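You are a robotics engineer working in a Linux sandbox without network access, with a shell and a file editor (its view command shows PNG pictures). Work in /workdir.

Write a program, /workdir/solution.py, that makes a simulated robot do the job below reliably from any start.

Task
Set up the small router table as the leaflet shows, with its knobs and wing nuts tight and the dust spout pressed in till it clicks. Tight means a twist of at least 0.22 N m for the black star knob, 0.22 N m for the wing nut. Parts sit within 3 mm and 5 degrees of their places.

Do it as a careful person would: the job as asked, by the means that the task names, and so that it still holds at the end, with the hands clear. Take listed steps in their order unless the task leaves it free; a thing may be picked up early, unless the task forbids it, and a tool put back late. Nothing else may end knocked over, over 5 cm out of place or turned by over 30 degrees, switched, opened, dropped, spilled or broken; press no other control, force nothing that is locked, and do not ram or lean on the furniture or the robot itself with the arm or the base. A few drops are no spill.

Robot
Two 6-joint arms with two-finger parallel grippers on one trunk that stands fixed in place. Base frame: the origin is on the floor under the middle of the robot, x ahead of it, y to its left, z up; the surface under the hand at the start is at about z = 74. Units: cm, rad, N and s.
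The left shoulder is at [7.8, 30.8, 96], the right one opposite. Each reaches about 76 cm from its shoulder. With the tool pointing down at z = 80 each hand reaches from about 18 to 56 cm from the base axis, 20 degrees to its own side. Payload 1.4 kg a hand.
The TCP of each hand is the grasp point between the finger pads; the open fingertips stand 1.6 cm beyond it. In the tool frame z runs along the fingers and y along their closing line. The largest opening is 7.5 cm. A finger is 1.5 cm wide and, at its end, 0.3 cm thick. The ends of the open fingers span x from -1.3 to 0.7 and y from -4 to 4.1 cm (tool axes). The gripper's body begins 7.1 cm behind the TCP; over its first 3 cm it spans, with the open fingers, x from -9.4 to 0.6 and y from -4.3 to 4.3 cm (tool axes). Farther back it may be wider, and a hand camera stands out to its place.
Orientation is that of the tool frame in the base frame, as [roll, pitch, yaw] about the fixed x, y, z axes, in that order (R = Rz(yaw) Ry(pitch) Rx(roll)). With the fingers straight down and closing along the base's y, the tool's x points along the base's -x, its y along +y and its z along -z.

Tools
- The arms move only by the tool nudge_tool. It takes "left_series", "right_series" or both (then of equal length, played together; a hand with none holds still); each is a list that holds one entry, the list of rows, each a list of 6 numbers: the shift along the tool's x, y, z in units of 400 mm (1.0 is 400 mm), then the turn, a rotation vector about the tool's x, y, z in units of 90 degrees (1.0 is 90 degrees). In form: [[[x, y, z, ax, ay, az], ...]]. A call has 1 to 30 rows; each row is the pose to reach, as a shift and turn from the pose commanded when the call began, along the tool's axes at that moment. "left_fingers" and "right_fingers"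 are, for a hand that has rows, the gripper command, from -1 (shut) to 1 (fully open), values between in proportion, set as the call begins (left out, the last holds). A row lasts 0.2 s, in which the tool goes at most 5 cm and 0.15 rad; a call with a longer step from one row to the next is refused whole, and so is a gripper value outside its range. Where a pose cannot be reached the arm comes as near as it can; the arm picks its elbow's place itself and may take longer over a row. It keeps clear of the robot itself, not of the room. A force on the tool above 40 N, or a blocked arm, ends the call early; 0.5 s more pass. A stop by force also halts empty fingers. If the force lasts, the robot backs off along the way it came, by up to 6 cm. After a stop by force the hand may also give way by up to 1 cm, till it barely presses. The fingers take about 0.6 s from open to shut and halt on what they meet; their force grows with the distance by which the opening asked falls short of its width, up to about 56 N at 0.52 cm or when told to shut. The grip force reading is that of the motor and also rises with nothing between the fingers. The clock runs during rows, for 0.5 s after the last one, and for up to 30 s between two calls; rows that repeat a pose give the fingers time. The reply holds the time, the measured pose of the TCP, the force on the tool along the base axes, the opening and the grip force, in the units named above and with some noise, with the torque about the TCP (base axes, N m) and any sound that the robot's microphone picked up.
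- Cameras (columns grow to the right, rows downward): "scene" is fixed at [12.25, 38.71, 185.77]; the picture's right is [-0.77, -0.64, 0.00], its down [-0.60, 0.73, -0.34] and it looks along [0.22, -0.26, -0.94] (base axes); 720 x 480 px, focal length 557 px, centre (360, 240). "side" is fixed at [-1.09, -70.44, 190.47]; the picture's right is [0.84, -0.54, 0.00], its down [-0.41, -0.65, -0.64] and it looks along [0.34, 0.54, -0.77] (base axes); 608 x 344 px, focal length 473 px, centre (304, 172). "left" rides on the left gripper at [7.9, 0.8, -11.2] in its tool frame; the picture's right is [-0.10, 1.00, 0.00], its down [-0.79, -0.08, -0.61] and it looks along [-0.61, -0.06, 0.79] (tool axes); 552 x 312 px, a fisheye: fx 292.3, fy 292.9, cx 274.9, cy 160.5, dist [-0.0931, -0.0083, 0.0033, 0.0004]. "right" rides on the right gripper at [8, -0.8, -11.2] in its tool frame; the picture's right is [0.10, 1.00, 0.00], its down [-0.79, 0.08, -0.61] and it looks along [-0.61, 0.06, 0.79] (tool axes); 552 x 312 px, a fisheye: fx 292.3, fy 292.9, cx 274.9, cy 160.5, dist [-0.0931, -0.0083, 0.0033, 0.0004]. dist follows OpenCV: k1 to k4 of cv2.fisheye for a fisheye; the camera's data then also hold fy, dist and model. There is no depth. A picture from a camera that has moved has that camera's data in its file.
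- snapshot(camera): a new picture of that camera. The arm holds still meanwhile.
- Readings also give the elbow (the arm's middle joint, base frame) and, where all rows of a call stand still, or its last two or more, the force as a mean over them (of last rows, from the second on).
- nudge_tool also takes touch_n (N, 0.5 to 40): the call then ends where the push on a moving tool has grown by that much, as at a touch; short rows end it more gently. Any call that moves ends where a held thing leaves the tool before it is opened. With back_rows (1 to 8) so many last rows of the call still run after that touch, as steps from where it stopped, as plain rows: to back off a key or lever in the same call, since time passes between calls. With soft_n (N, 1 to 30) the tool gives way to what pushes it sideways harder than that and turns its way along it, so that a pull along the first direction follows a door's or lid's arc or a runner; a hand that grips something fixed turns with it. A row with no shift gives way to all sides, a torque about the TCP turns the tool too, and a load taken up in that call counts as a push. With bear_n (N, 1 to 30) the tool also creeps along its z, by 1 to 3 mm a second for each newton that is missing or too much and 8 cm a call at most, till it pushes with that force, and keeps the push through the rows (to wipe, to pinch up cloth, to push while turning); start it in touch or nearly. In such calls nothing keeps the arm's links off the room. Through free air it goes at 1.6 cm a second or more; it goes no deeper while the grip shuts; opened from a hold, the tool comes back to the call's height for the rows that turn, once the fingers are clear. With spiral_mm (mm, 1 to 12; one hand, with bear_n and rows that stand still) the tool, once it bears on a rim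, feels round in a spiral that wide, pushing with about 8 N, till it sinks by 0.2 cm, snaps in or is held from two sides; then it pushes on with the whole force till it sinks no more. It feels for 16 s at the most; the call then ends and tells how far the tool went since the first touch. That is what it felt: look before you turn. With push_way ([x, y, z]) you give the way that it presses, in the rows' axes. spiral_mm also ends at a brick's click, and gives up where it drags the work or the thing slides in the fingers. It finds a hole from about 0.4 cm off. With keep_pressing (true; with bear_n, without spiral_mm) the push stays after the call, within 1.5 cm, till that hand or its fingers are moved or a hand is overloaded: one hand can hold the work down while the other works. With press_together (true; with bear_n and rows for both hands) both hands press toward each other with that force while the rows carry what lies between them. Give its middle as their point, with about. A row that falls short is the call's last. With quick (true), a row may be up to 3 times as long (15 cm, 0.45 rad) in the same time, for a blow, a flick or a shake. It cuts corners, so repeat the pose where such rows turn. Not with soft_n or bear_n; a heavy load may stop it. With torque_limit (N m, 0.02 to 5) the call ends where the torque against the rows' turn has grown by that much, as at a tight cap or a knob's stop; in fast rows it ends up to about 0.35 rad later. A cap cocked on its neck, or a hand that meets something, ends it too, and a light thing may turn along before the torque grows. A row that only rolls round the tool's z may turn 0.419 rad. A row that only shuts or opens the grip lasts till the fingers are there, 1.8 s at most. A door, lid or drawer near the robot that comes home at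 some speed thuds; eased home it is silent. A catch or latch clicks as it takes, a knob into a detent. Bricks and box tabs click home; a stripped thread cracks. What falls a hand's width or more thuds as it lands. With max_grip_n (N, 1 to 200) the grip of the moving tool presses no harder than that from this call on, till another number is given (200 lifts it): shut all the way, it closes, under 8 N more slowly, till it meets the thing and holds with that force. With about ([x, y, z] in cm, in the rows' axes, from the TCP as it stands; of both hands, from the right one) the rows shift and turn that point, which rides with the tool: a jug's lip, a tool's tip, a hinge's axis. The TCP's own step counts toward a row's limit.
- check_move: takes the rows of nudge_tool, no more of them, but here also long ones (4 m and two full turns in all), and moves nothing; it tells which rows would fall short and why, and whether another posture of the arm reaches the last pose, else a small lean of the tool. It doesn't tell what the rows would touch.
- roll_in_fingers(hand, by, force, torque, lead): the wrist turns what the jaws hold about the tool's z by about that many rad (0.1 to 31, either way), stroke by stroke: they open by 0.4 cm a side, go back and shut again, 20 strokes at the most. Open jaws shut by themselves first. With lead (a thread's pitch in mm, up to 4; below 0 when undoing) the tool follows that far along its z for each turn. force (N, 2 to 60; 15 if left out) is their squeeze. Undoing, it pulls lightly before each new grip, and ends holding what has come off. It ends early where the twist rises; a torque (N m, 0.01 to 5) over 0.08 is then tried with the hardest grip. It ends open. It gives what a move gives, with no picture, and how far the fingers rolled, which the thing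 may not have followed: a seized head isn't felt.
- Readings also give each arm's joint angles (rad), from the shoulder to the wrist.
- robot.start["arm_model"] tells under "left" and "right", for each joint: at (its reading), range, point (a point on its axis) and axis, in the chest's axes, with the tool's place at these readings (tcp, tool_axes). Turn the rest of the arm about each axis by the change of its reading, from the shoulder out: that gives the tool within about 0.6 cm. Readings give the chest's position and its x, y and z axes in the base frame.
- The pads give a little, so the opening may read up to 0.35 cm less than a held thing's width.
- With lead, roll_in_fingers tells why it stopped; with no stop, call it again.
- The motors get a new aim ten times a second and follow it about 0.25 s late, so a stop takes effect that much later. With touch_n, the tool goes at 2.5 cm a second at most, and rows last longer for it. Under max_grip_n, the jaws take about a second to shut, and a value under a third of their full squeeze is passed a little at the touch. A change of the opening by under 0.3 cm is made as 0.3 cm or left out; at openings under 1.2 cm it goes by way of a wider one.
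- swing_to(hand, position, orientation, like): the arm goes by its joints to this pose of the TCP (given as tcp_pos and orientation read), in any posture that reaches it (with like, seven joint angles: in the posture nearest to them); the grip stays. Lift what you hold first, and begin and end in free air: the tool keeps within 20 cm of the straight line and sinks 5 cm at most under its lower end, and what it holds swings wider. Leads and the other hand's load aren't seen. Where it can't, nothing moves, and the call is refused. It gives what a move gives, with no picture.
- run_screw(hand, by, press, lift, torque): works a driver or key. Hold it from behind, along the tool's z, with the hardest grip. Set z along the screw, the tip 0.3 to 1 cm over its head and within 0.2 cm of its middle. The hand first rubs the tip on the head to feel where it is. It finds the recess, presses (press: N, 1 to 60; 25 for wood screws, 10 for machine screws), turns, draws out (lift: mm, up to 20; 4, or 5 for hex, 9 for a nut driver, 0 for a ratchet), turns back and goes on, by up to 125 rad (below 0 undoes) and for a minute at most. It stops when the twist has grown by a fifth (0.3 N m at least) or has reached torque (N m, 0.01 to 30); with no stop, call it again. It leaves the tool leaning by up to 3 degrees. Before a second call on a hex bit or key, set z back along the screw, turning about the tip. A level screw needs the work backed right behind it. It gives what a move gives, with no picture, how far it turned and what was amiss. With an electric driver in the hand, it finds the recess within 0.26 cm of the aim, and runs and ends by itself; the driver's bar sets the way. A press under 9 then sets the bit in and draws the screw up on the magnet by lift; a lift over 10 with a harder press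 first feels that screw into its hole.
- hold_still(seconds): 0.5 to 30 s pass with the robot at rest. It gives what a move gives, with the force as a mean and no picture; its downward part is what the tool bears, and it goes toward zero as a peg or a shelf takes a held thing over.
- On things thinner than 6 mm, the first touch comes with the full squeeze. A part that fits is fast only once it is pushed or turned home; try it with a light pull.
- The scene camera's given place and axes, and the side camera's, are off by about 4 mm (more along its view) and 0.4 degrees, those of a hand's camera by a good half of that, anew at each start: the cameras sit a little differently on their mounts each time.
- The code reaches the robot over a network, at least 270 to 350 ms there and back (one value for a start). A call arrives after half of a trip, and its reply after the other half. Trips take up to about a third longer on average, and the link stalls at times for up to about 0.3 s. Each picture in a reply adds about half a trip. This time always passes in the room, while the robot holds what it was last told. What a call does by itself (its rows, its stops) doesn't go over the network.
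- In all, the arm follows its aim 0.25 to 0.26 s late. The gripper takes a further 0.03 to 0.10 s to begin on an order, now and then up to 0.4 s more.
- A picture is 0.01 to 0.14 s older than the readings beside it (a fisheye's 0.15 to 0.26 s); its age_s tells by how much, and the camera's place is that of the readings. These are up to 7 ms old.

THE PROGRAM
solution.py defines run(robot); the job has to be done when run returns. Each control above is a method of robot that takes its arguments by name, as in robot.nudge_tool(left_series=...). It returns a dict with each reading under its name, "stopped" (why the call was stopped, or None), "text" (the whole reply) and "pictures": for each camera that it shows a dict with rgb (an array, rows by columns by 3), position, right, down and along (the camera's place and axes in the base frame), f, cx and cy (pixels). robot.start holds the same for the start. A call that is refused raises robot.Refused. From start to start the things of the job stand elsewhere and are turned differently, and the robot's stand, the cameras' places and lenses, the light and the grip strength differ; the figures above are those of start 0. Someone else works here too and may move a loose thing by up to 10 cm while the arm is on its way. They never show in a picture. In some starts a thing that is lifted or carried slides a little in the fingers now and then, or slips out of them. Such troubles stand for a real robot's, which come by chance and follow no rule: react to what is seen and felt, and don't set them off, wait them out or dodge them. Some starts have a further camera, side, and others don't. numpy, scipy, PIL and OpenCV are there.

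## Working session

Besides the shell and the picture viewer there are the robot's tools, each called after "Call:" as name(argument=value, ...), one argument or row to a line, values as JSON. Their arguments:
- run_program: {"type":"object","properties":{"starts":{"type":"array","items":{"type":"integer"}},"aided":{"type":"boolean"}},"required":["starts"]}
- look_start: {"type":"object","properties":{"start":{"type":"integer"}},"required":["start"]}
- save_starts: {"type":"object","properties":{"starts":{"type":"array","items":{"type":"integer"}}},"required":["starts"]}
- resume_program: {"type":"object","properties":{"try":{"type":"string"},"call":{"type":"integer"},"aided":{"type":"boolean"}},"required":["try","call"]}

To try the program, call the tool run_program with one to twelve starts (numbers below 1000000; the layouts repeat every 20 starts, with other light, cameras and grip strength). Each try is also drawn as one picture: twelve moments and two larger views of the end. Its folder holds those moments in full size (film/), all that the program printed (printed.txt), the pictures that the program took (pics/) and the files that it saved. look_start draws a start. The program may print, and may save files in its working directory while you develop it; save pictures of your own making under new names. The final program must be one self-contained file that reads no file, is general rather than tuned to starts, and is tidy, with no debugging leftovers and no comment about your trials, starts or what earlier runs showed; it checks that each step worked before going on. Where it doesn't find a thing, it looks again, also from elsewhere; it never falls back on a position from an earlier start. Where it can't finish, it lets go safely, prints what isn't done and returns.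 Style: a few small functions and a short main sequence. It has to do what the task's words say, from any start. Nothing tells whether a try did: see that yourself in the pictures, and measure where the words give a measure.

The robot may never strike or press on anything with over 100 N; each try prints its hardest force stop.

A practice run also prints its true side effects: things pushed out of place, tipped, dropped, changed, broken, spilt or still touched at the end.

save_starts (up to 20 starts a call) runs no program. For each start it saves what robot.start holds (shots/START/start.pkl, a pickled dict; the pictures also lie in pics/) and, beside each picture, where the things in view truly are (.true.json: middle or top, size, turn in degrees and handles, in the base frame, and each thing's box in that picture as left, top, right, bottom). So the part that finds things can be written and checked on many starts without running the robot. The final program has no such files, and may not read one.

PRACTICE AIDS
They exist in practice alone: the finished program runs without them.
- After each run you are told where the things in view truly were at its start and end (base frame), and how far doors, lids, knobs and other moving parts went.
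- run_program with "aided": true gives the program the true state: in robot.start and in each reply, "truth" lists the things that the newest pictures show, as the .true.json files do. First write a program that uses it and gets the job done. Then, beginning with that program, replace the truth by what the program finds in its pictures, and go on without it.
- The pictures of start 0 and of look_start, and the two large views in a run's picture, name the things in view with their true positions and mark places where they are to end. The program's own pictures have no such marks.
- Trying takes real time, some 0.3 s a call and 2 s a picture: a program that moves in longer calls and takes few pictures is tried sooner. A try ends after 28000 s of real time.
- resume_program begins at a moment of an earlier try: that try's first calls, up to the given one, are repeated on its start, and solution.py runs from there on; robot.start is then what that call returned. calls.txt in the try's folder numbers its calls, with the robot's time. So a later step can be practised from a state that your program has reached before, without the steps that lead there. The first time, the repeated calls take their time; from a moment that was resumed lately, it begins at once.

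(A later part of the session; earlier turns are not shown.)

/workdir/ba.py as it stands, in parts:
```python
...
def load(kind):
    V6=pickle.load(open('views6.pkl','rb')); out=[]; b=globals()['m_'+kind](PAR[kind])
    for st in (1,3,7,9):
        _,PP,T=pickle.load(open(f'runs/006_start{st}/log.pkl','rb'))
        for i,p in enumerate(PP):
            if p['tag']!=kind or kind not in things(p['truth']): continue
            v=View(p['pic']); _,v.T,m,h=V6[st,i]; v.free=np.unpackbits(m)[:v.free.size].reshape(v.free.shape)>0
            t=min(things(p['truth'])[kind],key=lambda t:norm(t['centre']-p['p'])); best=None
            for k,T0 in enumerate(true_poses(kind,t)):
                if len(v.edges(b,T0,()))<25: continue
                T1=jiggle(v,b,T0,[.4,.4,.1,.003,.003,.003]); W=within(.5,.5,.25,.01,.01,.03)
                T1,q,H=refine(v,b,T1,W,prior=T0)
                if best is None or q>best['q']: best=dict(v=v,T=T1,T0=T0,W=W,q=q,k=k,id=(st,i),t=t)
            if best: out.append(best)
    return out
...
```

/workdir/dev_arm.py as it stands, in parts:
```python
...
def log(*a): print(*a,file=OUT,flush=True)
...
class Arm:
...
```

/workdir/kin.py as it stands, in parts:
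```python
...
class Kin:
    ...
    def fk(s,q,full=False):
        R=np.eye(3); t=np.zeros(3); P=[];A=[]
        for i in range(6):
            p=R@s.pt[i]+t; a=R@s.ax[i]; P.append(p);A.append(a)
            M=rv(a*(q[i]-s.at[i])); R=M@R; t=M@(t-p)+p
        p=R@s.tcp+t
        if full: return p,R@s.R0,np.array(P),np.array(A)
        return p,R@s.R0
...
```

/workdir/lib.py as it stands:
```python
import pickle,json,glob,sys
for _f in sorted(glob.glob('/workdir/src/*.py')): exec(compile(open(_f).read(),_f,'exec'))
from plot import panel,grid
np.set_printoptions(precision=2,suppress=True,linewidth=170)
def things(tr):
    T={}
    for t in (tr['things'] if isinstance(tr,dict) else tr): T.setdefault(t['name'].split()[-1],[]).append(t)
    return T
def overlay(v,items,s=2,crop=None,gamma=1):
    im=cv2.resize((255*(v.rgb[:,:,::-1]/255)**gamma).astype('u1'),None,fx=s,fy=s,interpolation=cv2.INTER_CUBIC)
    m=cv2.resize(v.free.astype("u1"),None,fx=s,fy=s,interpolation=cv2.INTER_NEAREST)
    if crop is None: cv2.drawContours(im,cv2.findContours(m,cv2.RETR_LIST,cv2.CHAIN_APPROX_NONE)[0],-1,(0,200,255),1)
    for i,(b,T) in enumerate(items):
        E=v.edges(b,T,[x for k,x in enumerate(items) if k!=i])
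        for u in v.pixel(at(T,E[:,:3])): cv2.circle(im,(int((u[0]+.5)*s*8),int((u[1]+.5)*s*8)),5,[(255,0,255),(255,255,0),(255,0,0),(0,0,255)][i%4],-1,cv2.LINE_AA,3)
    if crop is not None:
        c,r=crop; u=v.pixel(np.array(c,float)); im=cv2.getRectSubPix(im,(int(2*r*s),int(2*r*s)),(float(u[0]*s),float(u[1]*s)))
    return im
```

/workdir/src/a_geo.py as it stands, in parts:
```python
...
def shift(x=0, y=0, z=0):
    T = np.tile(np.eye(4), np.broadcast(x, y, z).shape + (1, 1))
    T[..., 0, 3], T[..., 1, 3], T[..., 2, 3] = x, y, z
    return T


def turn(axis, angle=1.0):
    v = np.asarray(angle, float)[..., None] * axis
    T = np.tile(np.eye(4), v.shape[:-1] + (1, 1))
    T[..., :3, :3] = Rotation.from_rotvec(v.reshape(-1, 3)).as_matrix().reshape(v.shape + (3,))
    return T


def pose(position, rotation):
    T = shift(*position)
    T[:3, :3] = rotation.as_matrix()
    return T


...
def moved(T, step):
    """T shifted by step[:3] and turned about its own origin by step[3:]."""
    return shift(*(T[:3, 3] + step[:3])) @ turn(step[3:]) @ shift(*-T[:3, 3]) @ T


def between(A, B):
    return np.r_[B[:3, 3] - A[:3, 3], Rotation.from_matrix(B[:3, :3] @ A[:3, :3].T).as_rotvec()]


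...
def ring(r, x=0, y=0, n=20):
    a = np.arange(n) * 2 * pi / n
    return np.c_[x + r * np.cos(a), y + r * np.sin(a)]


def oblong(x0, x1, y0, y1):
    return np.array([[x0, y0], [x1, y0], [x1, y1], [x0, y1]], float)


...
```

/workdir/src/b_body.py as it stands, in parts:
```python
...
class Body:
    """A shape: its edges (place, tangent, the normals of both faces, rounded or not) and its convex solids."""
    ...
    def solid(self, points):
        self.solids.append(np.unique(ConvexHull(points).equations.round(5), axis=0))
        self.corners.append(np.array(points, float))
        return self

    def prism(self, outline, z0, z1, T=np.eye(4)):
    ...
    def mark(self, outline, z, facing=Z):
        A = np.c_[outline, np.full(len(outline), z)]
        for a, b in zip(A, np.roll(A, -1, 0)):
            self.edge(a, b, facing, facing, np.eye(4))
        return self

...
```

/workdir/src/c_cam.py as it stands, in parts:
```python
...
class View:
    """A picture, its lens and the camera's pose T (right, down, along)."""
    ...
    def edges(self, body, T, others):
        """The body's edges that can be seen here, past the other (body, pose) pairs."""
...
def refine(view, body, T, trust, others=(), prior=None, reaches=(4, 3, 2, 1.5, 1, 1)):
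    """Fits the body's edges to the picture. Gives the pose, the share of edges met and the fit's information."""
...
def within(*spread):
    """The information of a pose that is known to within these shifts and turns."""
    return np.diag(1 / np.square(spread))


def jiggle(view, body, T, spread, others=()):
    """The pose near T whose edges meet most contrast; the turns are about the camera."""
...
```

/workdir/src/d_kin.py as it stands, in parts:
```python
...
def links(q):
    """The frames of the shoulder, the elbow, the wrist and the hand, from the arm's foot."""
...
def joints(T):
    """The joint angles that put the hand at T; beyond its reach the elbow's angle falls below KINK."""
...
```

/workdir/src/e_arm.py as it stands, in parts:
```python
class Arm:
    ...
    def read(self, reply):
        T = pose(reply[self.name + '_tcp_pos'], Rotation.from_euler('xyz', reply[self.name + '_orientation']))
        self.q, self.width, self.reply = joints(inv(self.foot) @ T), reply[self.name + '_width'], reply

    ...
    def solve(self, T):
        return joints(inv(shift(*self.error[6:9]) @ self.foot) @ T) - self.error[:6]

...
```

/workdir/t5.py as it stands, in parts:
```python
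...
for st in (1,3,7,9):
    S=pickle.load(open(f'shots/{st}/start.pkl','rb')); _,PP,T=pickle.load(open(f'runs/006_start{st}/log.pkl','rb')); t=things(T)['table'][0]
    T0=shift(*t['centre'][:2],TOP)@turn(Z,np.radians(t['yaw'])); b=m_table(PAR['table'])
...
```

View /workdir/view/a.png

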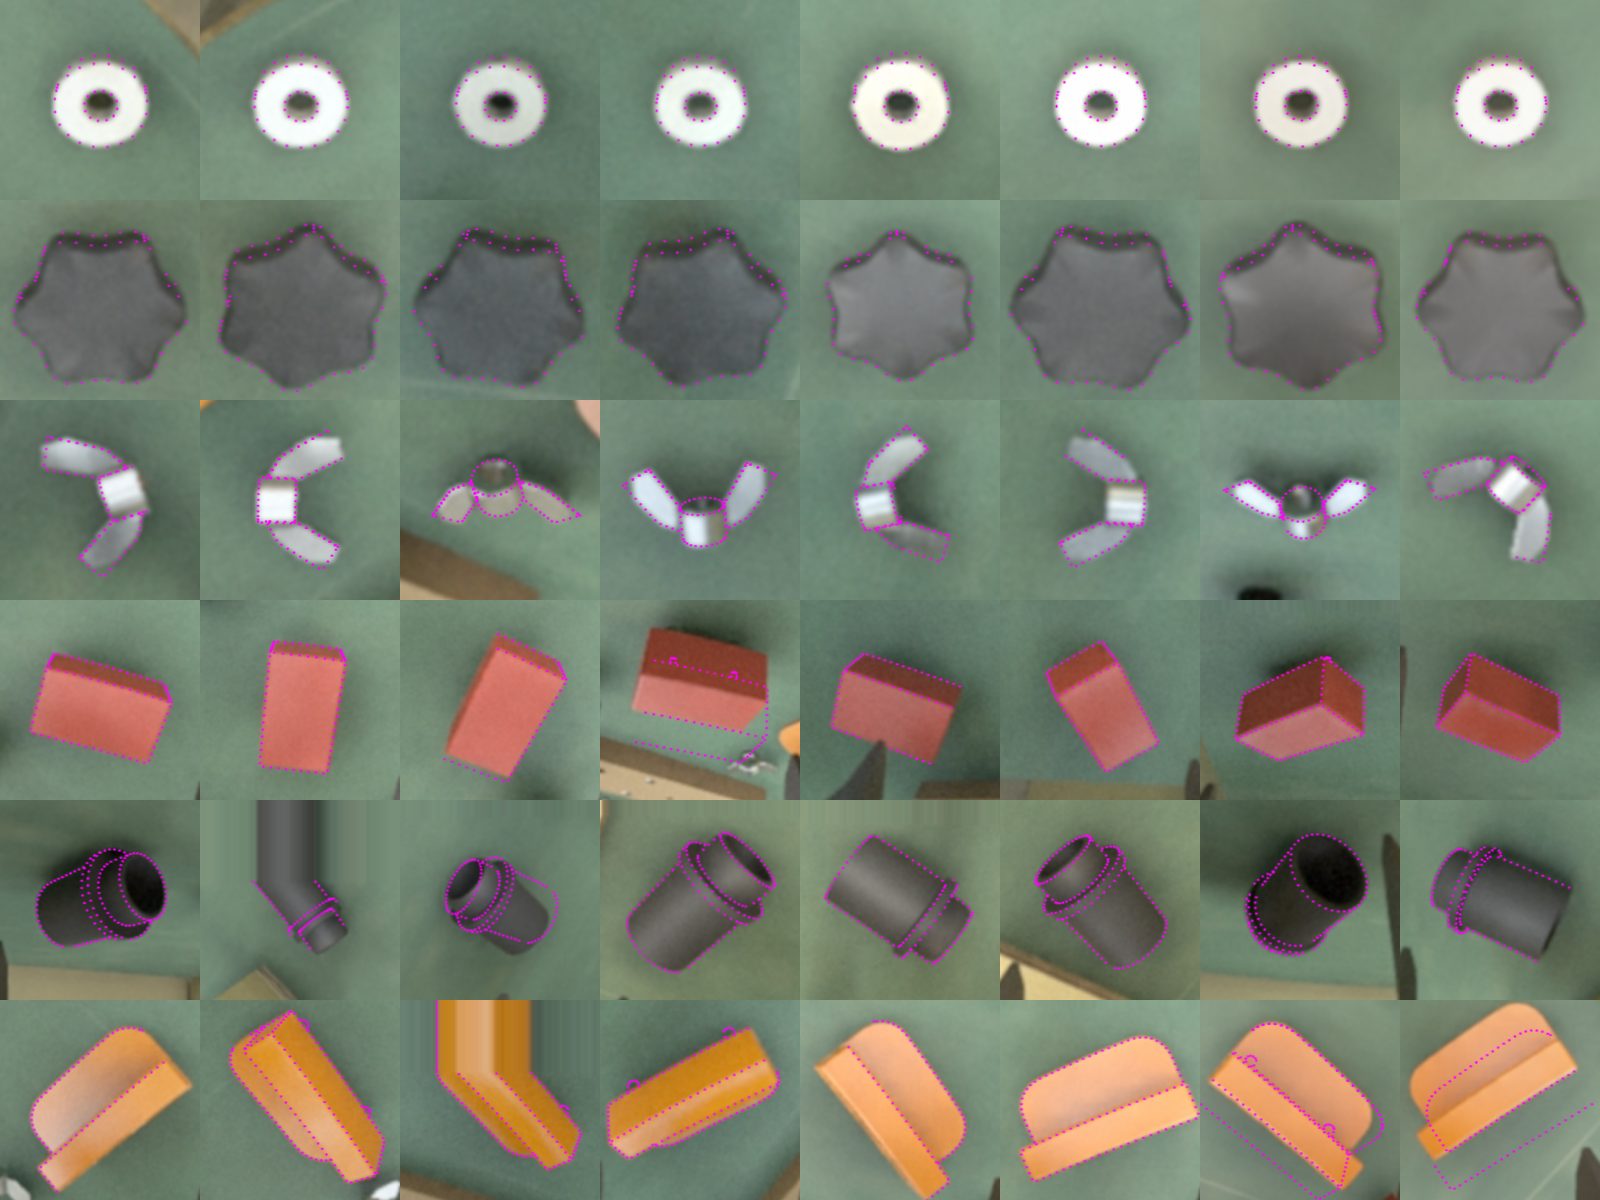

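```bash
cd /workdir && cat >> src/b_body.py <<'E'


def table_shape():
    body = Body(.5).mark(oblong(-16, 16, -11, 11), 0).mark(ring(2.57, 0, .4, 40), 0).mark(ring(1.25, 0, .4), 0)
    body.solid([(x, y, z) for x in (-16, 16) for y in (-11, 11) for z in (-8.2, 0)])
    for side in (-1, 1):
        body.mark(ring(.38, -12.5, -3.2 + 1.4 * side, 12), 0)
        body.prism(ring(.4, 11 * side, 7.15, 12), 0, 2.6).prism(ring(.27, 3.5 * side, -7.68, 12), 0, 3)
    return body


def fence_shape():
    body = Body(.5).prism(oblong(-15, 15, -3.3, 4.7), 0, 1.2).prism(oblong(-15, 15, -4.7, -3.3), 0, 4.8)
    body.prism(oblong(-3, 3, -3.3, 2.7), 1.2, 3.6).mark(ring(1.48, 0, -.1), 3.6)
    for side in (-1, 1):
        body.mark(ring(.4, 11 * side, 1.9, 12), 1.2).mark(ring(.28, 2.5 * side, -4, 12), 4.8)
    return body


def board_shape(outline, y):
    return Body(.4).prism(np.array(outline), 0, 1.2).mark(ring(.34, -3.5, y, 12), 1.2).mark(ring(.34, 3.5, y, 12), 1.2)


def knob_shape():
    body = Body(.3).prism(ring(1, n=36) * (1.92 - .18 * np.cos(np.arange(36) * pi / 3))[:, None], 1.3, 2.3)
    body.solids[0][:, 3] += .2  # the hull would hide the hollows between the lobes
    return body.prism(ring(.95), 0, 1.3)


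def nut_shape():
    wing = np.array([[.6, .2], [1.25, .53], [1.8, 1.4], [1.8, 1.9], [1.33, 2.17], [.6, 1]])
    body = Body(.2).prism(ring(.62, n=12), 0, .95)
    return body.prism(wing, -.08, .08, turn(X, pi / 2)).prism(wing, -.08, .08, turn(Z, pi) @ turn(X, pi / 2))


def guard_shape():
    shield = np.vstack([[[3.5, .6], [-3.5, .6]], ring(1.3, -2.2, -.7, 16)[8:13], np.roll(ring(1.3, 2.2, -.7, 16), -1, 0)[11:]])
    body = Body(.3).prism(oblong(-3.5, 3.5, .6, 2), 1.2, 3.6).prism(shield, 1.25, 1.5)
    return body.prism(ring(.24, -2.5, 1.3, 12), 0, 1.2).prism(ring(.24, 2.5, 1.3, 12), 0, 1.2)


def block_shape():
    body = Body(.3).prism(oblong(-1.4, 1.4, -2.4, 2.4), 1.2, 3.6)
    return body.prism(ring(.32, 0, -1.4, 12), 0, 1.2).prism(ring(.32, 0, 1.4, 12), 0, 1.2)


SHAPES = dict(
    table=table_shape(), fence=fence_shape(), knob=knob_shape(), nut=nut_shape(), guard=guard_shape(), block=block_shape(),
    riser=board_shape(oblong(-5.5, 5.5, -1.8, 1.8), 0),
    featherboard=board_shape([[-5.5, -2.8], [5.5, -2.8], [5.5, .4], [4.2, 2.8], [-5.2, 2.8], [-4, .4], [-5.5, .4]], -1.2),
    washer=Body(.3).prism(ring(1.19), 0, .8).mark(ring(.43, n=12), .8),
    spout=Body(.3).prism(ring(1.45), 0, 1.2).prism(ring(2), 1.2, 1.6).prism(ring(1.7), 1.6, 5.2))
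E
cat >> lib.py <<'E'
HEIGHT=dict(fence=4.8,riser=1.2,featherboard=1.2,washer=.8,knob=2.6,block=3.6,spout=5.2,guard=3.6,nut=2.2)
def true_pose(kind,t):
    if kind=='table': return shift(*t['centre'][:2],TOP)@turn(Z,np.radians(t['yaw']))
    return shift(*t['centre'])@turn(Z,np.radians(t['yaw']))@turn(X if kind in('guard','nut') else Y,np.radians(t['tilt']))@shift(z=-HEIGHT[kind]/2)
E
cat > t6.py <<'E'
exec(open('lib.py').read())
import types
exec(open('kin.py').read().replace('DOWN=','DOWN3='))
V6=pickle.load(open('views6.pkl','rb')); out={}
def qof(a,p): return joints(inv(a.foot)@pose(p['p'],Rotation.from_matrix(p['R'])))
def merged(items):
    b=Body(1)
    for kind,T in items:
        s=SHAPES[kind]; E=s.edges.copy(); E[:,:3]=at(T,E[:,:3]); E[:,3:12]=(E[:,3:12].reshape(-1,3)@T[:3,:3].T).reshape(-1,9)
        b.edges=np.vstack([b.edges,E[::1 if kind in('table','fence','riser') else 2]]); b.solids+=[p@inv(T) for p in s.solids]
    return b
for st in (1,3,7,9):
    S=pickle.load(open(f'shots/{st}/start.pkl','rb')); _,PP,T=pickle.load(open(f'runs/006_start{st}/log.pkl','rb'))
    A={h:Arm(types.SimpleNamespace(start=S),h) for h in ('left','right')}; K={h:Kin(S,h) for h in A}; W=[]
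    fix={'table':np.eye(4),'fence':np.eye(4)}
    for i,p in enumerate(PP):
        v=View(p['pic']); _,v.T,m,h=V6[st,i]; v.free=np.unpackbits(m)[:v.free.size].reshape(v.free.shape)>0
        a=A[h]; cp,cR=K[h].fk(p['cq'])
        W.append(dict(v=v,h=h,tag=p['tag'],q=qof(a,p),aim=qof(a,dict(p=cp,R=cR)),items=[(k,true_pose(k,t)) for k,ts in things(p['truth']).items() if k in SHAPES for t in ts if not(k=='block' and t['tilt'])]))
    for it in range(3):
        G={k:[np.diag(1/np.square([.03,.03,.03,.001,.001,.005])),np.zeros(6)] for k in fix}
        for w in W:
            v=w['v']; items=[(k,T@fix.get(k,np.eye(4))) for k,T in w['items']]; C=shift(*v.T[:3,3]); b=merged([(k,inv(C)@T) for k,T in items])
            if it==0: U=jiggle(v,b,C,[.6,.6,.5,.015,.015,.015])
            else: U=C
            U,w['s'],w['H']=refine(v,b,U,within(2,2,2,.1,.1,.1)); v.T=C@inv(U)@v.T
            for k,T in items:
                if k in fix:
                    U,s,H=refine(v,SHAPES[k],T,within(.05,.05,.05,.002,.002,.01),reaches=(1.5,1))
                    if s>.7 and it==0 or s>.7: G[k].append(between(T,U)[5])
        for k in fix: fix[k]=fix[k]@turn(Z,1.5*np.median(G[k][2:]))
    print(st,'yaw fix',[np.degrees(between(np.eye(4),f)[5]).round(2) for f in fix.values()],'share',np.array([w['s'] for w in W]).round(1))
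    for h in A: out[st,h]=(A[h].foot,A[h].mount,[(w['q'],w['aim'],w['v'].T,w['H'],w['s'],w['tag']) for w in W if w['h']==h],joints(inv(A[h].foot)@pose(S[h+'_tcp_pos'],Rotation.from_euler('xyz',S[h+'_orientation']))))
pickle.dump(out,open('cams6.pkl','wb'))
E
time python3 t6.py
cat > t7.py <<'E'
exec(open('lib.py').read())
D=pickle.load(open('cams6.pkl','rb'))
def gravity(q):
    L=links(q); pts=[(at(L[0],[0,0,13]),1.4,0),(at(L[1],[0,0,13]),1.,1),(at(L[3],[-4.4,0,-14]),1.2,2)]
    return np.array([sum(m*np.cross(p-L[j][:3,3],-Z)@L[j][:3,1] for p,m,k in pts if k>=j) for j in range(3)])*.098
def run(mode):
  for key,(foot,mount,W,q0) in D.items():
    W=[w for w in W if w[4]>.55]; Wt=[np.linalg.cholesky(inv(inv(w[3])/4+inv(within(.07,.07,.07,.002,.002,.002)))).T for w in W]; G=[gravity(w[0]) for w in W]
    def hand(x,q,aim,g):
        qq=q+x[:6]-PLAY*np.tanh((aim-q)/.004)*(1+x[18]); qq[1:4]+=x[15:18]*g
        return shift(*x[6:9])@foot@links(qq)[3]
    def errs(x): return np.array([between(hand(x,w[0],w[1],g)@moved(mount,x[9:15]),w[2]) for w,g in zip(W,G)])
    sd=np.r_[[.05]*6,[2]*3,[.2]*3,[.005]*3,np.array([.003,.003,.01])*('g' in mode)+1e-9,.5]
    r=least_squares(lambda x:np.r_[np.einsum('nij,nj->ni',Wt,errs(x)).ravel(),x/sd],np.zeros(19),loss='soft_l1',f_scale=1.5,x_scale=sd); x=r.x; E=errs(x)
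    e0=between(foot@links(q0)[3],hand(x,q0,q0,gravity(q0)))
    print(key[0],key[1][0],len(W),'c%4d'%r.cost,'dq',(x[:6]*1000).round(),'sh',(x[6:9]*10).round(),'m',(x[9:12]*10).round(1),(x[12:15]*1000).round(),'g',(x[15:18]*1000).round(1),x[18].round(1),'e0',(e0[:3]*10).round(),'res',(np.median(abs(E),0)*[15,15,15,1500,1500,1500]).round(1))
np.set_printoptions(linewidth=220)
run('');run('g')
E
python3 t7.py
```

```text
1 yaw fix [np.float64(-0.4), np.float64(-0.05)] share [0.9 0.9 0.9 0.9 0.9 0.8 0.9 0.9 0.8 0.8 0.8 0.8 0.8 0.8 0.9 0.9 0.8 0.8 0.8 0.8 0.9 0.9 0.4 0.1 0.7 0.7 0.7 0.7 0.6 0.7 0.6 0.5 0.6 0.7 0.7 0.6 0.6 0.7 0.7 0.7 0.6 0.7
 0.7 0.7 0.6 0.7 0.7 0.6 0.7 0.8 0.8]
3 yaw fix [np.float64(0.16), np.float64(-0.2)] share [0.8 0.8 0.9 0.8 0.8 0.8 0.8 0.9 0.8 0.7 0.8 0.9 0.9 0.9 0.8 0.9 0.4 0.9 1.  0.9 0.8 0.7 0.7 0.8 0.7 0.6 0.5 0.  0.6 0.5 0.9 0.6 0.7 0.6 0.5 0.6 0.8 0.5 0.5 0.6 0.6 0.7
 0.5 0.7 0.7 0.5 0.8 0.8 0.8]
7 yaw fix [np.float64(-0.22), np.float64(0.17)] share [0.8 0.8 0.8 0.9 0.8 0.9 0.8 0.8 0.8 0.8 0.8 0.8 0.8 0.8 0.8 0.4 0.9 0.7 0.7 0.8 0.7 0.8 0.7 0.7 0.7 0.7 0.6 0.7 0.7 0.  0.  0.8 0.8 0.7 0.5 0.6 0.8 0.8 0.5 0.6 0.7 0.6
 0.5 0.8 0.9 0.8]
9 yaw fix [np.float64(0.46), np.float64(0.41)] share [0.8 0.7 0.9 0.8 0.8 0.8 0.8 0.8 0.8 0.8 0.8 0.8 0.9 0.9 0.9 0.8 0.8 0.7 0.7 0.9 0.8 0.5 0.5 0.7 0.7 0.7 0.7 0.6 0.6 0.8 0.6 0.6 0.7 0.8 0.8 0.5 0.7 0.8 0.6 0.7 0.7 0.7
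 0.7 0.6 0.8 0.8 0.8]
1 l 23 c 114 dq [  5.   4.   6. -29.  23.  24.] sh [-5.  1.  2.] m [-0.9  2.4 -3.8] [ 1. -5. -1.] g [0. 0. 0.] -0.2 e0 [-1. -3. -1.] res [0.9 0.8 1.  5.2 4.7 2.6]
1 r 25 c 130 dq [ 11.   2.   9. -31.  40. -13.] sh [-4.  2.  2.] m [-2.4 -0.3  0.1] [-1.  2.  0.] g [0. 0. 0.] -0.0 e0 [-1. -5. -1.] res [1.4 0.7 1.2 4.4 4.2 2.8]
3 l 22 c 272 dq [  4. -13.   7. -87.  -1.   7.] sh [-21.  -2.  -2.] m [-1.6  1.2 -1.3] [-5. -3. -1.] g [0. 0. 0.] -0.3 e0 [-5.  7. -3.] res [1.7 1.3 1.3 5.7 3.4 4.1]
3 r 18 c 181 dq [ 10.  13. -10. -32.  40.  74.] sh [-10.   0.  -1.] m [ 4.3  1.  -7.2] [-0.  1. -0.] g [0. 0. 0.] -0.2 e0 [ 1.  5. -4.] res [1.3 1.1 1.1 6.4 7.6 2.9]
7 l 22 c 213 dq [  4.   9.   0.  44.  23. -10.] sh [11.  2. -6.] m [ 1.   0.9 -5.5] [ 0. -6. -1.] g [0. 0. 0.] -0.3 e0 [ 4. -6. -7.] res [1.3 1.8 0.7 6.3 6.9 3.6]
7 r 18 c 129 dq [12.  9. -2. 22. 37. 29.] sh [ 6. -0.  0.] m [-3.1 -0.   1.2] [-4.  0.  0.] g [ 0.  0. -0.] -0.4 e0 [ 3. -4. -1.] res [1.  1.3 1.2 8.1 6.8 2.5]
9 l 22 c 211 dq [ 9.  5. 47. -6. 16. -5.] sh [12. -2.  6.] m [ 3.1 -1.2 -5.8] [-3. -7.  1.] g [0. 0. 0.] 0.5 e0 [ 5. -8. -5.] res [ 1.   0.8  1.3 11.4  7.7  3.3]
9 r 22 c 141 dq [ -3.   3.   4.   1. -11. -21.] sh [ 2. -1.  1.] m [-2.9  2.2 -0.7] [-4.  1. -1.] g [0. 0. 0.] -0.3 e0 [ 2. -0. -1.] res [1.4 1.  1.3 4.6 8.6 3.1]
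1 l 23 c 108 dq [  6.  -8.   5. -22.  24.  25.] sh [-5.  0.  2.] m [-1.   2.3 -1.1] [ 0. -4. -1.] g [ 0.7 -0.1  9.4] -0.2 e0 [-2. -3.  2.] res [0.9 0.9 0.8 5.6 3.4 2.6]
1 r 25 c 124 dq [ 10.  -7.   7. -30.  40. -13.] sh [-3.  2.  2.] m [-2.5 -0.4  1.2] [-1.  1.  0.] g [0.5 1.6 5.2] -0.0 e0 [-2. -4.  0.] res [1.4 0.8 1.2 4.7 2.9 2.8]
3 l 22 c 268 dq [  5. -29.   0. -84.  -1.   8.] sh [-20.  -2.  -2.] m [-1.7  1.1  0.4] [-5. -3. -1.] g [1.2 2.1 3.7] -0.4 e0 [-6.  7. -1.] res [1.7 1.2 1.3 5.4 2.8 4.1]
3 r 18 c 172 dq [  9.  -2. -17. -30.  40.  73.] sh [-9.  1.  1.] m [ 4.2  1.  -2.1] [-1. -0. -0.] g [ 0.6  2.9 12.3] -0.2 e0 [-0.  4.  0.] res [1.4 1.3 1.1 6.9 4.7 2.8]
7 l 22 c 198 dq [ 5. -8. -3. 46. 23. -9.] sh [12.  2. -5.] m [ 0.8  0.8 -2.1] [ 0. -6. -1.] g [ 1.   1.5 13.6] -0.2 e0 [ 3. -7. -3.] res [1.2 1.4 0.6 5.6 4.2 3.8]
7 r 18 c 127 dq [12.  0.  2. 25. 37. 28.] sh [ 6. -0. -1.] m [-3.2 -0.   0.6] [-4.  1.  0.] g [ 0.6 -0.9 -4.4] -0.4 e0 [ 3. -4. -2.] res [0.9 1.2 1.2 6.4 6.8 2.5]
9 l 22 c 184 dq [ 11. -24.  38.  12.  16.  -4.] sh [13. -2.  5.] m [ 2.7 -1.3 -0.4] [-3. -7.  1.] g [ 2.1 -0.2 21.9] 0.7 e0 [  4. -10.   1.] res [0.7 0.8 0.9 9.5 7.  3.4]
9 r 22 c 126 dq [ -2. -13.  -3.  -2. -11. -20.] sh [ 4. -0.  1.] m [-3.2  2.1  0.6] [-4.  1. -1.] g [0.7 5.  6.1] -0.4 e0 [ 1.  2. -1.] res [1.5 1.1 1.4 4.6 6.4 3.2]
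real	0m53.233s
user	0m52.697s
sys	0m1.863s
```

```bash
cd /workdir && cat > t7.py <<'E'
exec(open('lib.py').read())
D=pickle.load(open('cams6.pkl','rb'))
def axes(q):
    L=links(q); W=L[2]@shift(z=WRIST)
    return np.array([[0,0,0],L[0][:3,3],L[1][:3,3],L[2][:3,3],W[:3,3],W[:3,3]]),np.array([Z,L[0][:3,1],L[0][:3,1],L[0][:3,1],W[:3,0],L[3][:3,2]]),L[3]
ims=[]
for key,(foot,mount,W,q0) in D.items():
    W=[w for w in W if w[4]>.6]; rows=[]
    for w in W:
        P,A,H=axes(w[0]); e=between(foot@H,w[2]@inv(mount)); e[:3]=e[:3]
        rows.append(np.r_[w[0],np.linalg.solve(A[3:].T,e[3:])*1000,turn(Z,-w[0][0])[:3,:3]@e[:3]*10,np.sign(w[1]-w[0])[3:],np.sqrt(np.diag(inv(w[3]))[3:].max())*1000])
    rows=np.array(rows)
    if key in ((9,'left'),(3,'right'),(3,'left')): print(key); print('\n'.join(' '.join('%5.2f'%x for x in r[:6])+' |'+' '.join('%4.0f'%x for x in r[6:9])+' |'+' '.join('%4.0f'%x for x in r[9:12])+' |'+' '.join('%2.0f'%x for x in r[12:]) for r in rows))
E
python3 t7.py
```

```text
(3, 'left')
-0.31  0.48  1.18  1.30 -0.00  0.00 |-100  -10    5 |   3   -5    4 |-1  1  1  2
-0.31  0.81  0.92  1.33 -0.01  0.00 | -94   -7    4 |   1   -5    1 | 1 -1 -1  2
-0.23  0.93  0.79  1.41 -0.00 -0.78 | -88  -10    4 |  -3   -3    0 | 1 -1  1  2
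-0.20  0.69  1.20  1.24  0.00 -1.64 | -85  -11    4 |  -3   -2    3 | 1  1  1  3
-0.40  0.92  0.80  1.41 -0.00  0.79 | -96   -5   -5 |   2   -7    0 | 1 -1 -1  2
-0.43  0.70  1.19  1.25 -0.00  1.63 |-102   -1   -3 |   3  -10    4 | 1  1 -1  2
-0.31  0.31  1.63  0.85  0.00  0.00 | -98  -12    6 |   1   -4    8 | 1  1  1  1
-0.26  0.29  1.66  0.85  0.02 -0.65 | -93  -12    6 |  -1   -2    8 | 1  1  1  1
-0.37  0.29  1.67  0.83 -0.02  0.65 | -97   -3   -3 |   2   -6    9 |-1 -1 -1  2
-0.60  1.05  0.60  1.48  0.00 -0.00 |-133  -16   -2 |   9   -6    5 |-1  1  1  2
-0.08  0.62  1.37  1.14 -0.00 -0.00 | -98  -11   -2 |   1    2    0 |-1  1  1  2
 0.25  0.91  0.93  1.30 -0.00 -0.00 | -95   -5   -2 |   1    8    0 |-1 -1 -1  2
 0.33  0.76  1.18  1.20 -0.00 -1.33 | -88   -1    4 |  -1    8    3 |-1 -1 -1  2
 0.17  0.75  1.18  1.21  0.00  1.33 | -99    1    5 |   2    0    4 |-1 -1  1  3
 0.44  1.18  0.69  0.96  0.00  0.00 | -88   -7    4 |  -4   10    7 | 1 -1  1  3
 0.54  1.35  0.38  1.28  0.02 -1.31 |-125    4    7 |  -7   11   15 |-1  1 -1  9
 0.88  1.23  0.48  1.22 -0.01  0.00 |-136    8    1 |  14   16   15 | 1 -1 -1 13
 0.99  1.24  0.51  1.35  0.00 -1.29 | -77   -2    7 |   2   18    1 | 1  1 -1 39
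 0.77  1.02  1.00  1.06 -0.01  1.30 | -78    3   -1 |   2   12    1 |-1 -1  1  6
 0.54  0.87  1.29  0.98 -0.00 -0.00 |-101    0    3 |   5   11    2 |-1  1  1  2
 0.69  0.67  1.62  0.87  0.00 -1.26 | -85    2    2 |   2   17    3 | 1  1 -1  4
 0.39  0.68  1.60  0.86 -0.00  1.27 |-103   -0   -3 |   3    7    4 | 1 -1  1  3
(3, 'right')
 0.35  1.12  0.68  1.25 -0.00  0.00 | -39   40   60 |  -4    7    4 | 1 -1  1  3
 0.47  0.89  1.23  1.03 -0.00 -1.29 | -28   49   65 |  -6    1    4 | 1  1 -1  9
 0.06  0.81  1.44  0.24  0.00 -0.02 | -17   41   65 | -10    4    3 |-1 -1 -1 16
 0.09  0.87  1.28  0.98  0.00  0.00 | -23   38   59 |  -2    2    2 |-1 -1  1  5
 0.23  0.70  1.58  0.88 -0.00 -1.27 | -35   39   67 |  -5   -4    5 | 1 -1 -1  5
-0.05  0.70  1.58  0.86  0.00  1.27 | -43   34   63 |   1    3    1 |-1 -1  1 16
 0.38  0.75  1.50  0.89 -0.00 -0.01 | -31   42   63 |  -3    4    2 |-1 -1 -1  2
 0.53  0.60  1.75  0.79 -0.00 -1.26 | -28   42   61 |  -4   -2    5 |-1  1 -1  3
 0.13  0.56  1.81  0.80  0.00 -0.00 | -45   49   75 |  -5    3    5 | 1  1 -1  4
 0.30  0.42  2.03  0.69  0.00 -1.24 | -39   34   72 |  -5   -3    4 | 1  1 -1  5
-0.05  0.41  2.04  0.68  0.00  1.23 | -39   27   64 |   3    2    2 |-1 -1  1  8
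 0.32  1.28  0.44  1.35 -0.00  0.00 |  24   45   66 | -19    4   -6 | 1 -1  1  2
 0.40  1.32  0.36  1.36  0.01 -0.96 | -57   39   64 |  -5    4    9 |-1  1 -1  4
 0.74  0.95  0.65  1.36 -0.00 -0.00 | -27   37   60 |  -4   10    1 |-1 -1  1  2
 0.79  0.79  0.87  1.23  0.00 -1.01 | -25   33   66 |  -6    4    3 | 1  1 -1  2
 0.68  0.79  0.87  1.23 -0.01  1.01 | -26   40   65 |   1   11    2 |-1 -1  1  2
(9, 'left')
-0.16  0.44  1.23  1.38 -0.00  0.00 |  35    7   -9 |   0   -1   -0 |-1  1 -1  2
-0.16  0.72  1.08  1.34  0.00  0.00 |  40    6  -11 |  -2    1    3 |-1  1 -1  2
-0.07  0.68  1.22  1.24 -0.00 -0.78 |  36    9  -10 |   2   -2    1 | 1 -1  1  2
-0.03  0.51  1.51  1.12 -0.00 -1.62 |  43    5  -10 |   2   -2    1 |-1  1  1  3
-0.25  0.68  1.23  1.23  0.00  0.78 |  41   11  -17 |  -3    5    1 |-1 -1 -1  2
-0.28  0.51  1.50  1.13 -0.00  1.62 |  44   13  -14 |  -3    6   -2 |-1 -1 -1  3
-0.16  0.14  1.84  0.82  0.00  0.00 |  39    7   -8 |  -3   -1   -2 | 1  1 -1  1
-0.09  0.11  1.87  0.81  0.02 -0.63 |  42    4  -11 |  -1   -2   -3 | 1  1  1  1
-0.22  0.12  1.87  0.80 -0.03  0.64 |  41    9  -17 |  -4    3   -4 | 1 -1 -1  2
-0.47  0.67  1.28  1.17 -0.00  0.00 |  41    3   -4 |  -3    4    1 |-1  1  1  2
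-0.36  0.98  0.74  1.24  0.00  0.00 |  44   -2   -8 |  -4    3   -2 |-1  1 -1  4
 0.14  0.52  1.53  1.08 -0.00 -0.01 |  35   17  -14 |  -2   -3    3 |-1 -1 -1  2
 0.42  0.73  1.25  1.16 -0.00  0.00 |  40   22  -20 |  -4   -6    0 |-1  1  1  2
 0.51  0.59  1.46  1.10 -0.00 -1.32 |  46   19  -10 |  -2  -10    1 | 1  1 -1  2
 0.33  0.59  1.46  1.09 -0.00  1.31 |  45   27  -18 |  -5   -3   -1 |-1 -1  1  2
 0.70  1.09  0.84  1.12  0.00  0.00 |  45   28  -17 |  -9  -11   -0 |-1 -1  1  2
 0.82  0.99  1.05  1.10 -0.00 -1.30 |  51   21  -13 |  -6  -14   -2 |-1  1 -1  3
 0.59  0.99  1.04  1.11 -0.00  1.29 |  45   31  -12 |  -8   -9   -2 |-1 -1  1  1
 0.99  1.06  0.78  1.18  0.00  0.01 |  61   30  -25 | -11  -10   -6 |-1  1  1  4
 1.11  0.86  1.26  1.00 -0.00 -1.29 |  67   23  -21 | -11  -14   -5 |-1  1 -1 31
 0.87  0.86  1.27  1.00  0.01  1.28 |  43   39  -26 | -11   -8   -4 |-1 -1  1  2
 0.44  1.14  0.91  0.49 -0.06  1.33 |  46   15  -28 |  -7   -1   -9 | 1  1  1  6
```

```bash
cd /workdir && cat > t7.py <<'E'
exec(open('lib.py').read())
D=pickle.load(open('cams6.pkl','rb'))
def gravity(q):
    L=links(q); pts=[(at(L[0],[0,0,13]),1.4,0),(at(L[1],[0,0,13]),1.,1),(at(L[3],[-4.4,0,-14]),1.2,2)]
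    return np.array([sum(m*np.cross(p-L[j][:3,3],-Z)@L[j][:3,1] for p,m,k in pts if k>=j) for j in range(3)])*.098
def run(mode):
  print(mode)
  for key,(foot,mount,W,q0) in D.items():
    W=[w for w in W if w[4]>.55 and np.sqrt(np.diag(inv(w[3]))[3:].max())<.0055 and w[0][2]>.5]; Wt=[np.linalg.cholesky(inv(inv(w[3])/4+inv(within(.07,.07,.07,.002,.002,.002)))).T for w in W]; G=[gravity(w[0]) for w in W]
    def hand(x,q,aim,g):
        qq=q+x[:6]-PLAY*np.tanh((aim-q)/.004)*(1+x[18]); qq[1:4]+=x[15:18]*g
        H=shift(*x[6:9])@foot@turn(x[19:22])@links(qq)[3]
        H[:3,:3]=(turn(x[22:25])@links(qq+x[25:31])[3]@inv(links(qq)[3])@H)[:3,:3]
        return H
    def errs(x): return np.array([between(hand(x,w[0],w[1],g)@moved(mount,x[9:15]),w[2]) for w,g in zip(W,G)])
    sd=np.r_[[.05]*6,[2]*3,[.2]*3,[.005]*3,np.array([.003,.003,.01])*('g' in mode),.5,np.array([.03,.03,0])*('b' in mode),np.array([.03]*3)*('o' in mode),np.array([0,0,0,.05,.05,0])*('w' in mode)]; on=sd>0
    def full(y): x=np.zeros(len(sd)); x[on]=y*sd[on]; return x
    r=least_squares(lambda y:np.r_[np.einsum('nij,nj->ni',Wt,errs(full(y))).ravel(),y],np.zeros(on.sum()),loss='soft_l1',f_scale=1.5); x=full(r.x); E=errs(x)
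    e0=between(foot@links(q0)[3],hand(x,q0,q0,gravity(q0)))
    print(key[0],key[1][0],len(W),'c%4d'%r.cost,'dq',(x[:6]*1000).round(),'sh',(x[6:9]*10).round(),'m',(x[9:12]*10).round(1),'x',(x[15:][on[15:]]*1000).round(),'res',(np.median(abs(E),0)*[15,15,15,1500,1500,1500]).round(1))
np.set_printoptions(linewidth=220)
for m in sys.argv[1:]: run(m)
E
python3 t7.py - b bw bg
```

```text
-
1 l 19 c  79 dq [  6.   4.   4. -27.  23.  24.] sh [-6.  0.  2.] m [-1.1  2.4 -3.8] x [-365.] res [0.8 0.6 0.8 3.7 3.9 2.9]
1 r 22 c 107 dq [ 10.   4.   5. -29.  40. -13.] sh [-5.  1.  1.] m [-2.3 -0.4  0.2] x [28.] res [1.3 0.7 1.2 4.6 3.9 2.8]
3 l 18 c 138 dq [  3. -10.   9. -93.  -1.   6.] sh [-21.  -1.  -0.] m [-1.3  1.1 -1.1] x [-608.] res [1.4 0.9 1.  4.9 2.9 4.4]
3 r 12 c  62 dq [ 14.  10. -13. -24.  41.  77.] sh [-9. -2.  3.] m [ 4.   1.2 -0.9] x [-160.] res [1.4 0.7 1.2 3.9 5.  3.6]
7 l 18 c 118 dq [ 4.  6.  6. 40. 21. -9.] sh [11.  2. -3.] m [ 0.7  1.1 -2.8] x [-199.] res [1.3 1.3 0.6 4.6 5.2 3.8]
7 r 11 c  71 dq [13.  9.  5. 14. 38. 30.] sh [ 7. -1.  3.] m [-3.3  0.2  2.3] x [-326.] res [0.5 0.9 1.2 7.  4.5 3.2]
9 l 20 c 176 dq [10.  2. 41.  2. 16. -5.] sh [12. -2.  6.] m [ 3.  -1.3 -3. ] x [614.] res [ 0.9  0.7  1.1 11.1  6.2  3.2]
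9 r 20 c 130 dq [ -3.   2.   6.  -0. -11. -21.] sh [ 2. -1.  1.] m [-2.9  2.2 -0.4] x [-275.] res [1.5 1.1 1.4 4.6 8.4 3.2]
b
1 l 19 c  54 dq [  6.  12.   1. -23.  23.  25.] sh [-6.  0.  0.] m [-1.2  2.3 -3.5] x [-214.    1.  -11.] res [0.8 0.5 0.6 2.  4.  2.7]
1 r 22 c  85 dq [  8.  14.   5. -26.  31. -14.] sh [-5.  2.  0.] m [-2.5 -0.5  0.1] x [-95.   0. -15.] res [1.  0.4 1.1 3.4 3.7 1.3]
3 l 18 c 130 dq [  2.  -1.  12. -97.   1.   4.] sh [-22.  -0.   1.] m [-1.2  1.2 -0.8] x [-558.    2.   -8.] res [1.4 0.9 0.9 2.3 2.9 4.3]
3 r 12 c  59 dq [ 14.  13. -12. -24.  37.  78.] sh [-9. -2.  3.] m [ 4.   1.2 -0.5] x [-251.   -1.   -7.] res [1.1 0.7 1.  2.5 4.8 3.8]
7 l 18 c  79 dq [ 6. 18.  8. 41. 18. -7.] sh [11.  2. -3.] m [ 0.7  0.9 -1.8] x [ 15.  -3. -16.] res [0.9 0.9 0.6 2.3 4.  4. ]
7 r 11 c  65 dq [11. 14.  2. 19. 32. 28.] sh [6. 0. 1.] m [-3.5  0.2  2.2] x [-210.   -0.  -10.] res [0.5 0.8 0.9 3.9 5.2 4. ]
9 l 20 c  71 dq [10. 20. 37.  8. 13. -4.] sh [12. -2.  5.] m [ 2.7 -1.3 -2. ] x [115.   0. -22.] res [0.6 0.5 0.4 1.6 2.3 3.9]
9 r 20 c 102 dq [ -6.  -0.   7.   2. -23. -21.] sh [ 2.  0. -0.] m [-3.   2.  -0.6] x [-246.   -9.   -8.] res [1.4 1.  0.4 5.5 7.5 1.8]
bw
1 l 19 c  53 dq [  8.  10.   4. -25.  28.  26.] sh [-6.  1.  0.] m [-1.2  2.4 -3.3] x [-203.    0.  -11.    2.   -6.] res [0.6 0.5 0.4 1.9 3.8 2.7]
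1 r 22 c  83 dq [  8.  15.   4. -21.  28. -14.] sh [-4.  2.  1.] m [-2.6 -0.5  0.1] x [-87.  -0. -14.  -6.   4.] res [0.9 0.5 0.9 3.3 3.9 1.3]
3 l 18 c 119 dq [ -1.  16.  -8. -74.  -5.   1.] sh [-20.  -0.   2.] m [-1.6  1.1 -2.3] x [-556.    3.   -8.  -21.    7.] res [1.3 0.6 0.7 2.3 2.8 4.1]
3 r 12 c  58 dq [ 14.  13. -14. -19.  43.  78.] sh [-9. -1.  2.] m [ 3.9  1.3 -0.2] x [-256.   -1.   -7.   -2.   -6.] res [1.2 0.7 1.  2.4 4.7 3.8]
7 l 18 c  73 dq [ 4. 25. -0. 54. 16. -9.] sh [13.  2. -2.] m [ 0.6  0.8 -1.7] x [ 44.  -0. -15. -12.   4.] res [0.6 0.6 0.7 1.6 3.  4.1]
7 r 11 c  65 dq [11. 17. -1. 23. 31. 28.] sh [7. 0. 2.] m [-3.7  0.1  1.8] x [-209.   -0.   -8.   -7.    2.] res [0.6 0.8 1.2 3.9 5.1 3.8]
9 l 20 c  69 dq [ 7. 25. 26. 20.  7. -7.] sh [12. -2.  4.] m [ 2.6 -1.3 -2.8] x [200.   1. -22.  -7.   7.] res [0.5 0.5 0.3 1.8 2.5 3.6]
9 r 20 c 101 dq [ -5.   1.   5.   7. -21. -21.] sh [2. 1. 0.] m [-3.2  2.  -0.7] x [-208.  -10.   -8.   -6.   -2.] res [1.4 1.  0.7 5.5 7.7 1.8]
bg
1 l 19 c  51 dq [  7.   4.  -7. -20.  24.  25.] sh [-5.  0.  1.] m [-1.3  2.3 -1.5] x [   1.    2.    8. -222.    2.  -11.] res [0.7 0.5 0.7 1.8 3.2 2.8]
1 r 22 c  78 dq [  8.  -5.  19. -19.  31. -14.] sh [-4.  2. -1.] m [-2.5 -0.5  1.2] x [   2.   -4.   10. -136.   -0.  -15.] res [0.9 0.6 0.9 2.9 3.5 1.4]
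3 l 18 c 125 dq [  4. -23.   5. -86.   1.   7.] sh [-21.  -2.  -1.] m [-1.5  1.   0.6] x [   1.    1.    6. -593.    2.   -6.] res [1.5 0.8 0.9 2.2 1.6 4.3]
3 r 12 c  57 dq [ 13.  -2.  -9. -22.  38.  77.] sh [-8. -1.  2.] m [4.  1.2 0.4] x [   1.    0.    5. -271.   -1.   -5.] res [1.2 0.8 1.  2.9 3.6 3.8]
7 l 18 c  71 dq [ 6. 19.  3. 40. 18. -7.] sh [11.  2. -2.] m [0.7 0.9 0. ] x [ -0.   1.  11.  -4.  -3. -16.] res [0.9 0.9 0.5 1.5 2.2 3.9]
7 r 11 c  65 dq [11. 15.  4. 18. 33. 28.] sh [ 6. -0.  1.] m [-3.5  0.2  1.4] x [  -0.   -1.   -5. -181.   -0.   -9.] res [0.5 0.7 0.8 4.1 4.5 3.8]
9 l 20 c  69 dq [10. 16. 31.  9. 13. -4.] sh [12. -2.  6.] m [ 2.7 -1.3 -0.5] x [  0.   1.   8. 138.   0. -22.] res [0.6 0.5 0.4 1.9 1.5 3.8]
9 r 20 c  94 dq [ -4. -18.   7.   2. -21. -20.] sh [3. 1. 0.] m [-3.1  2.   0.9] x [   1.    2.    8. -289.   -9.   -6.] res [1.3 1.2 0.5 5.3 6.5 1.8]
```

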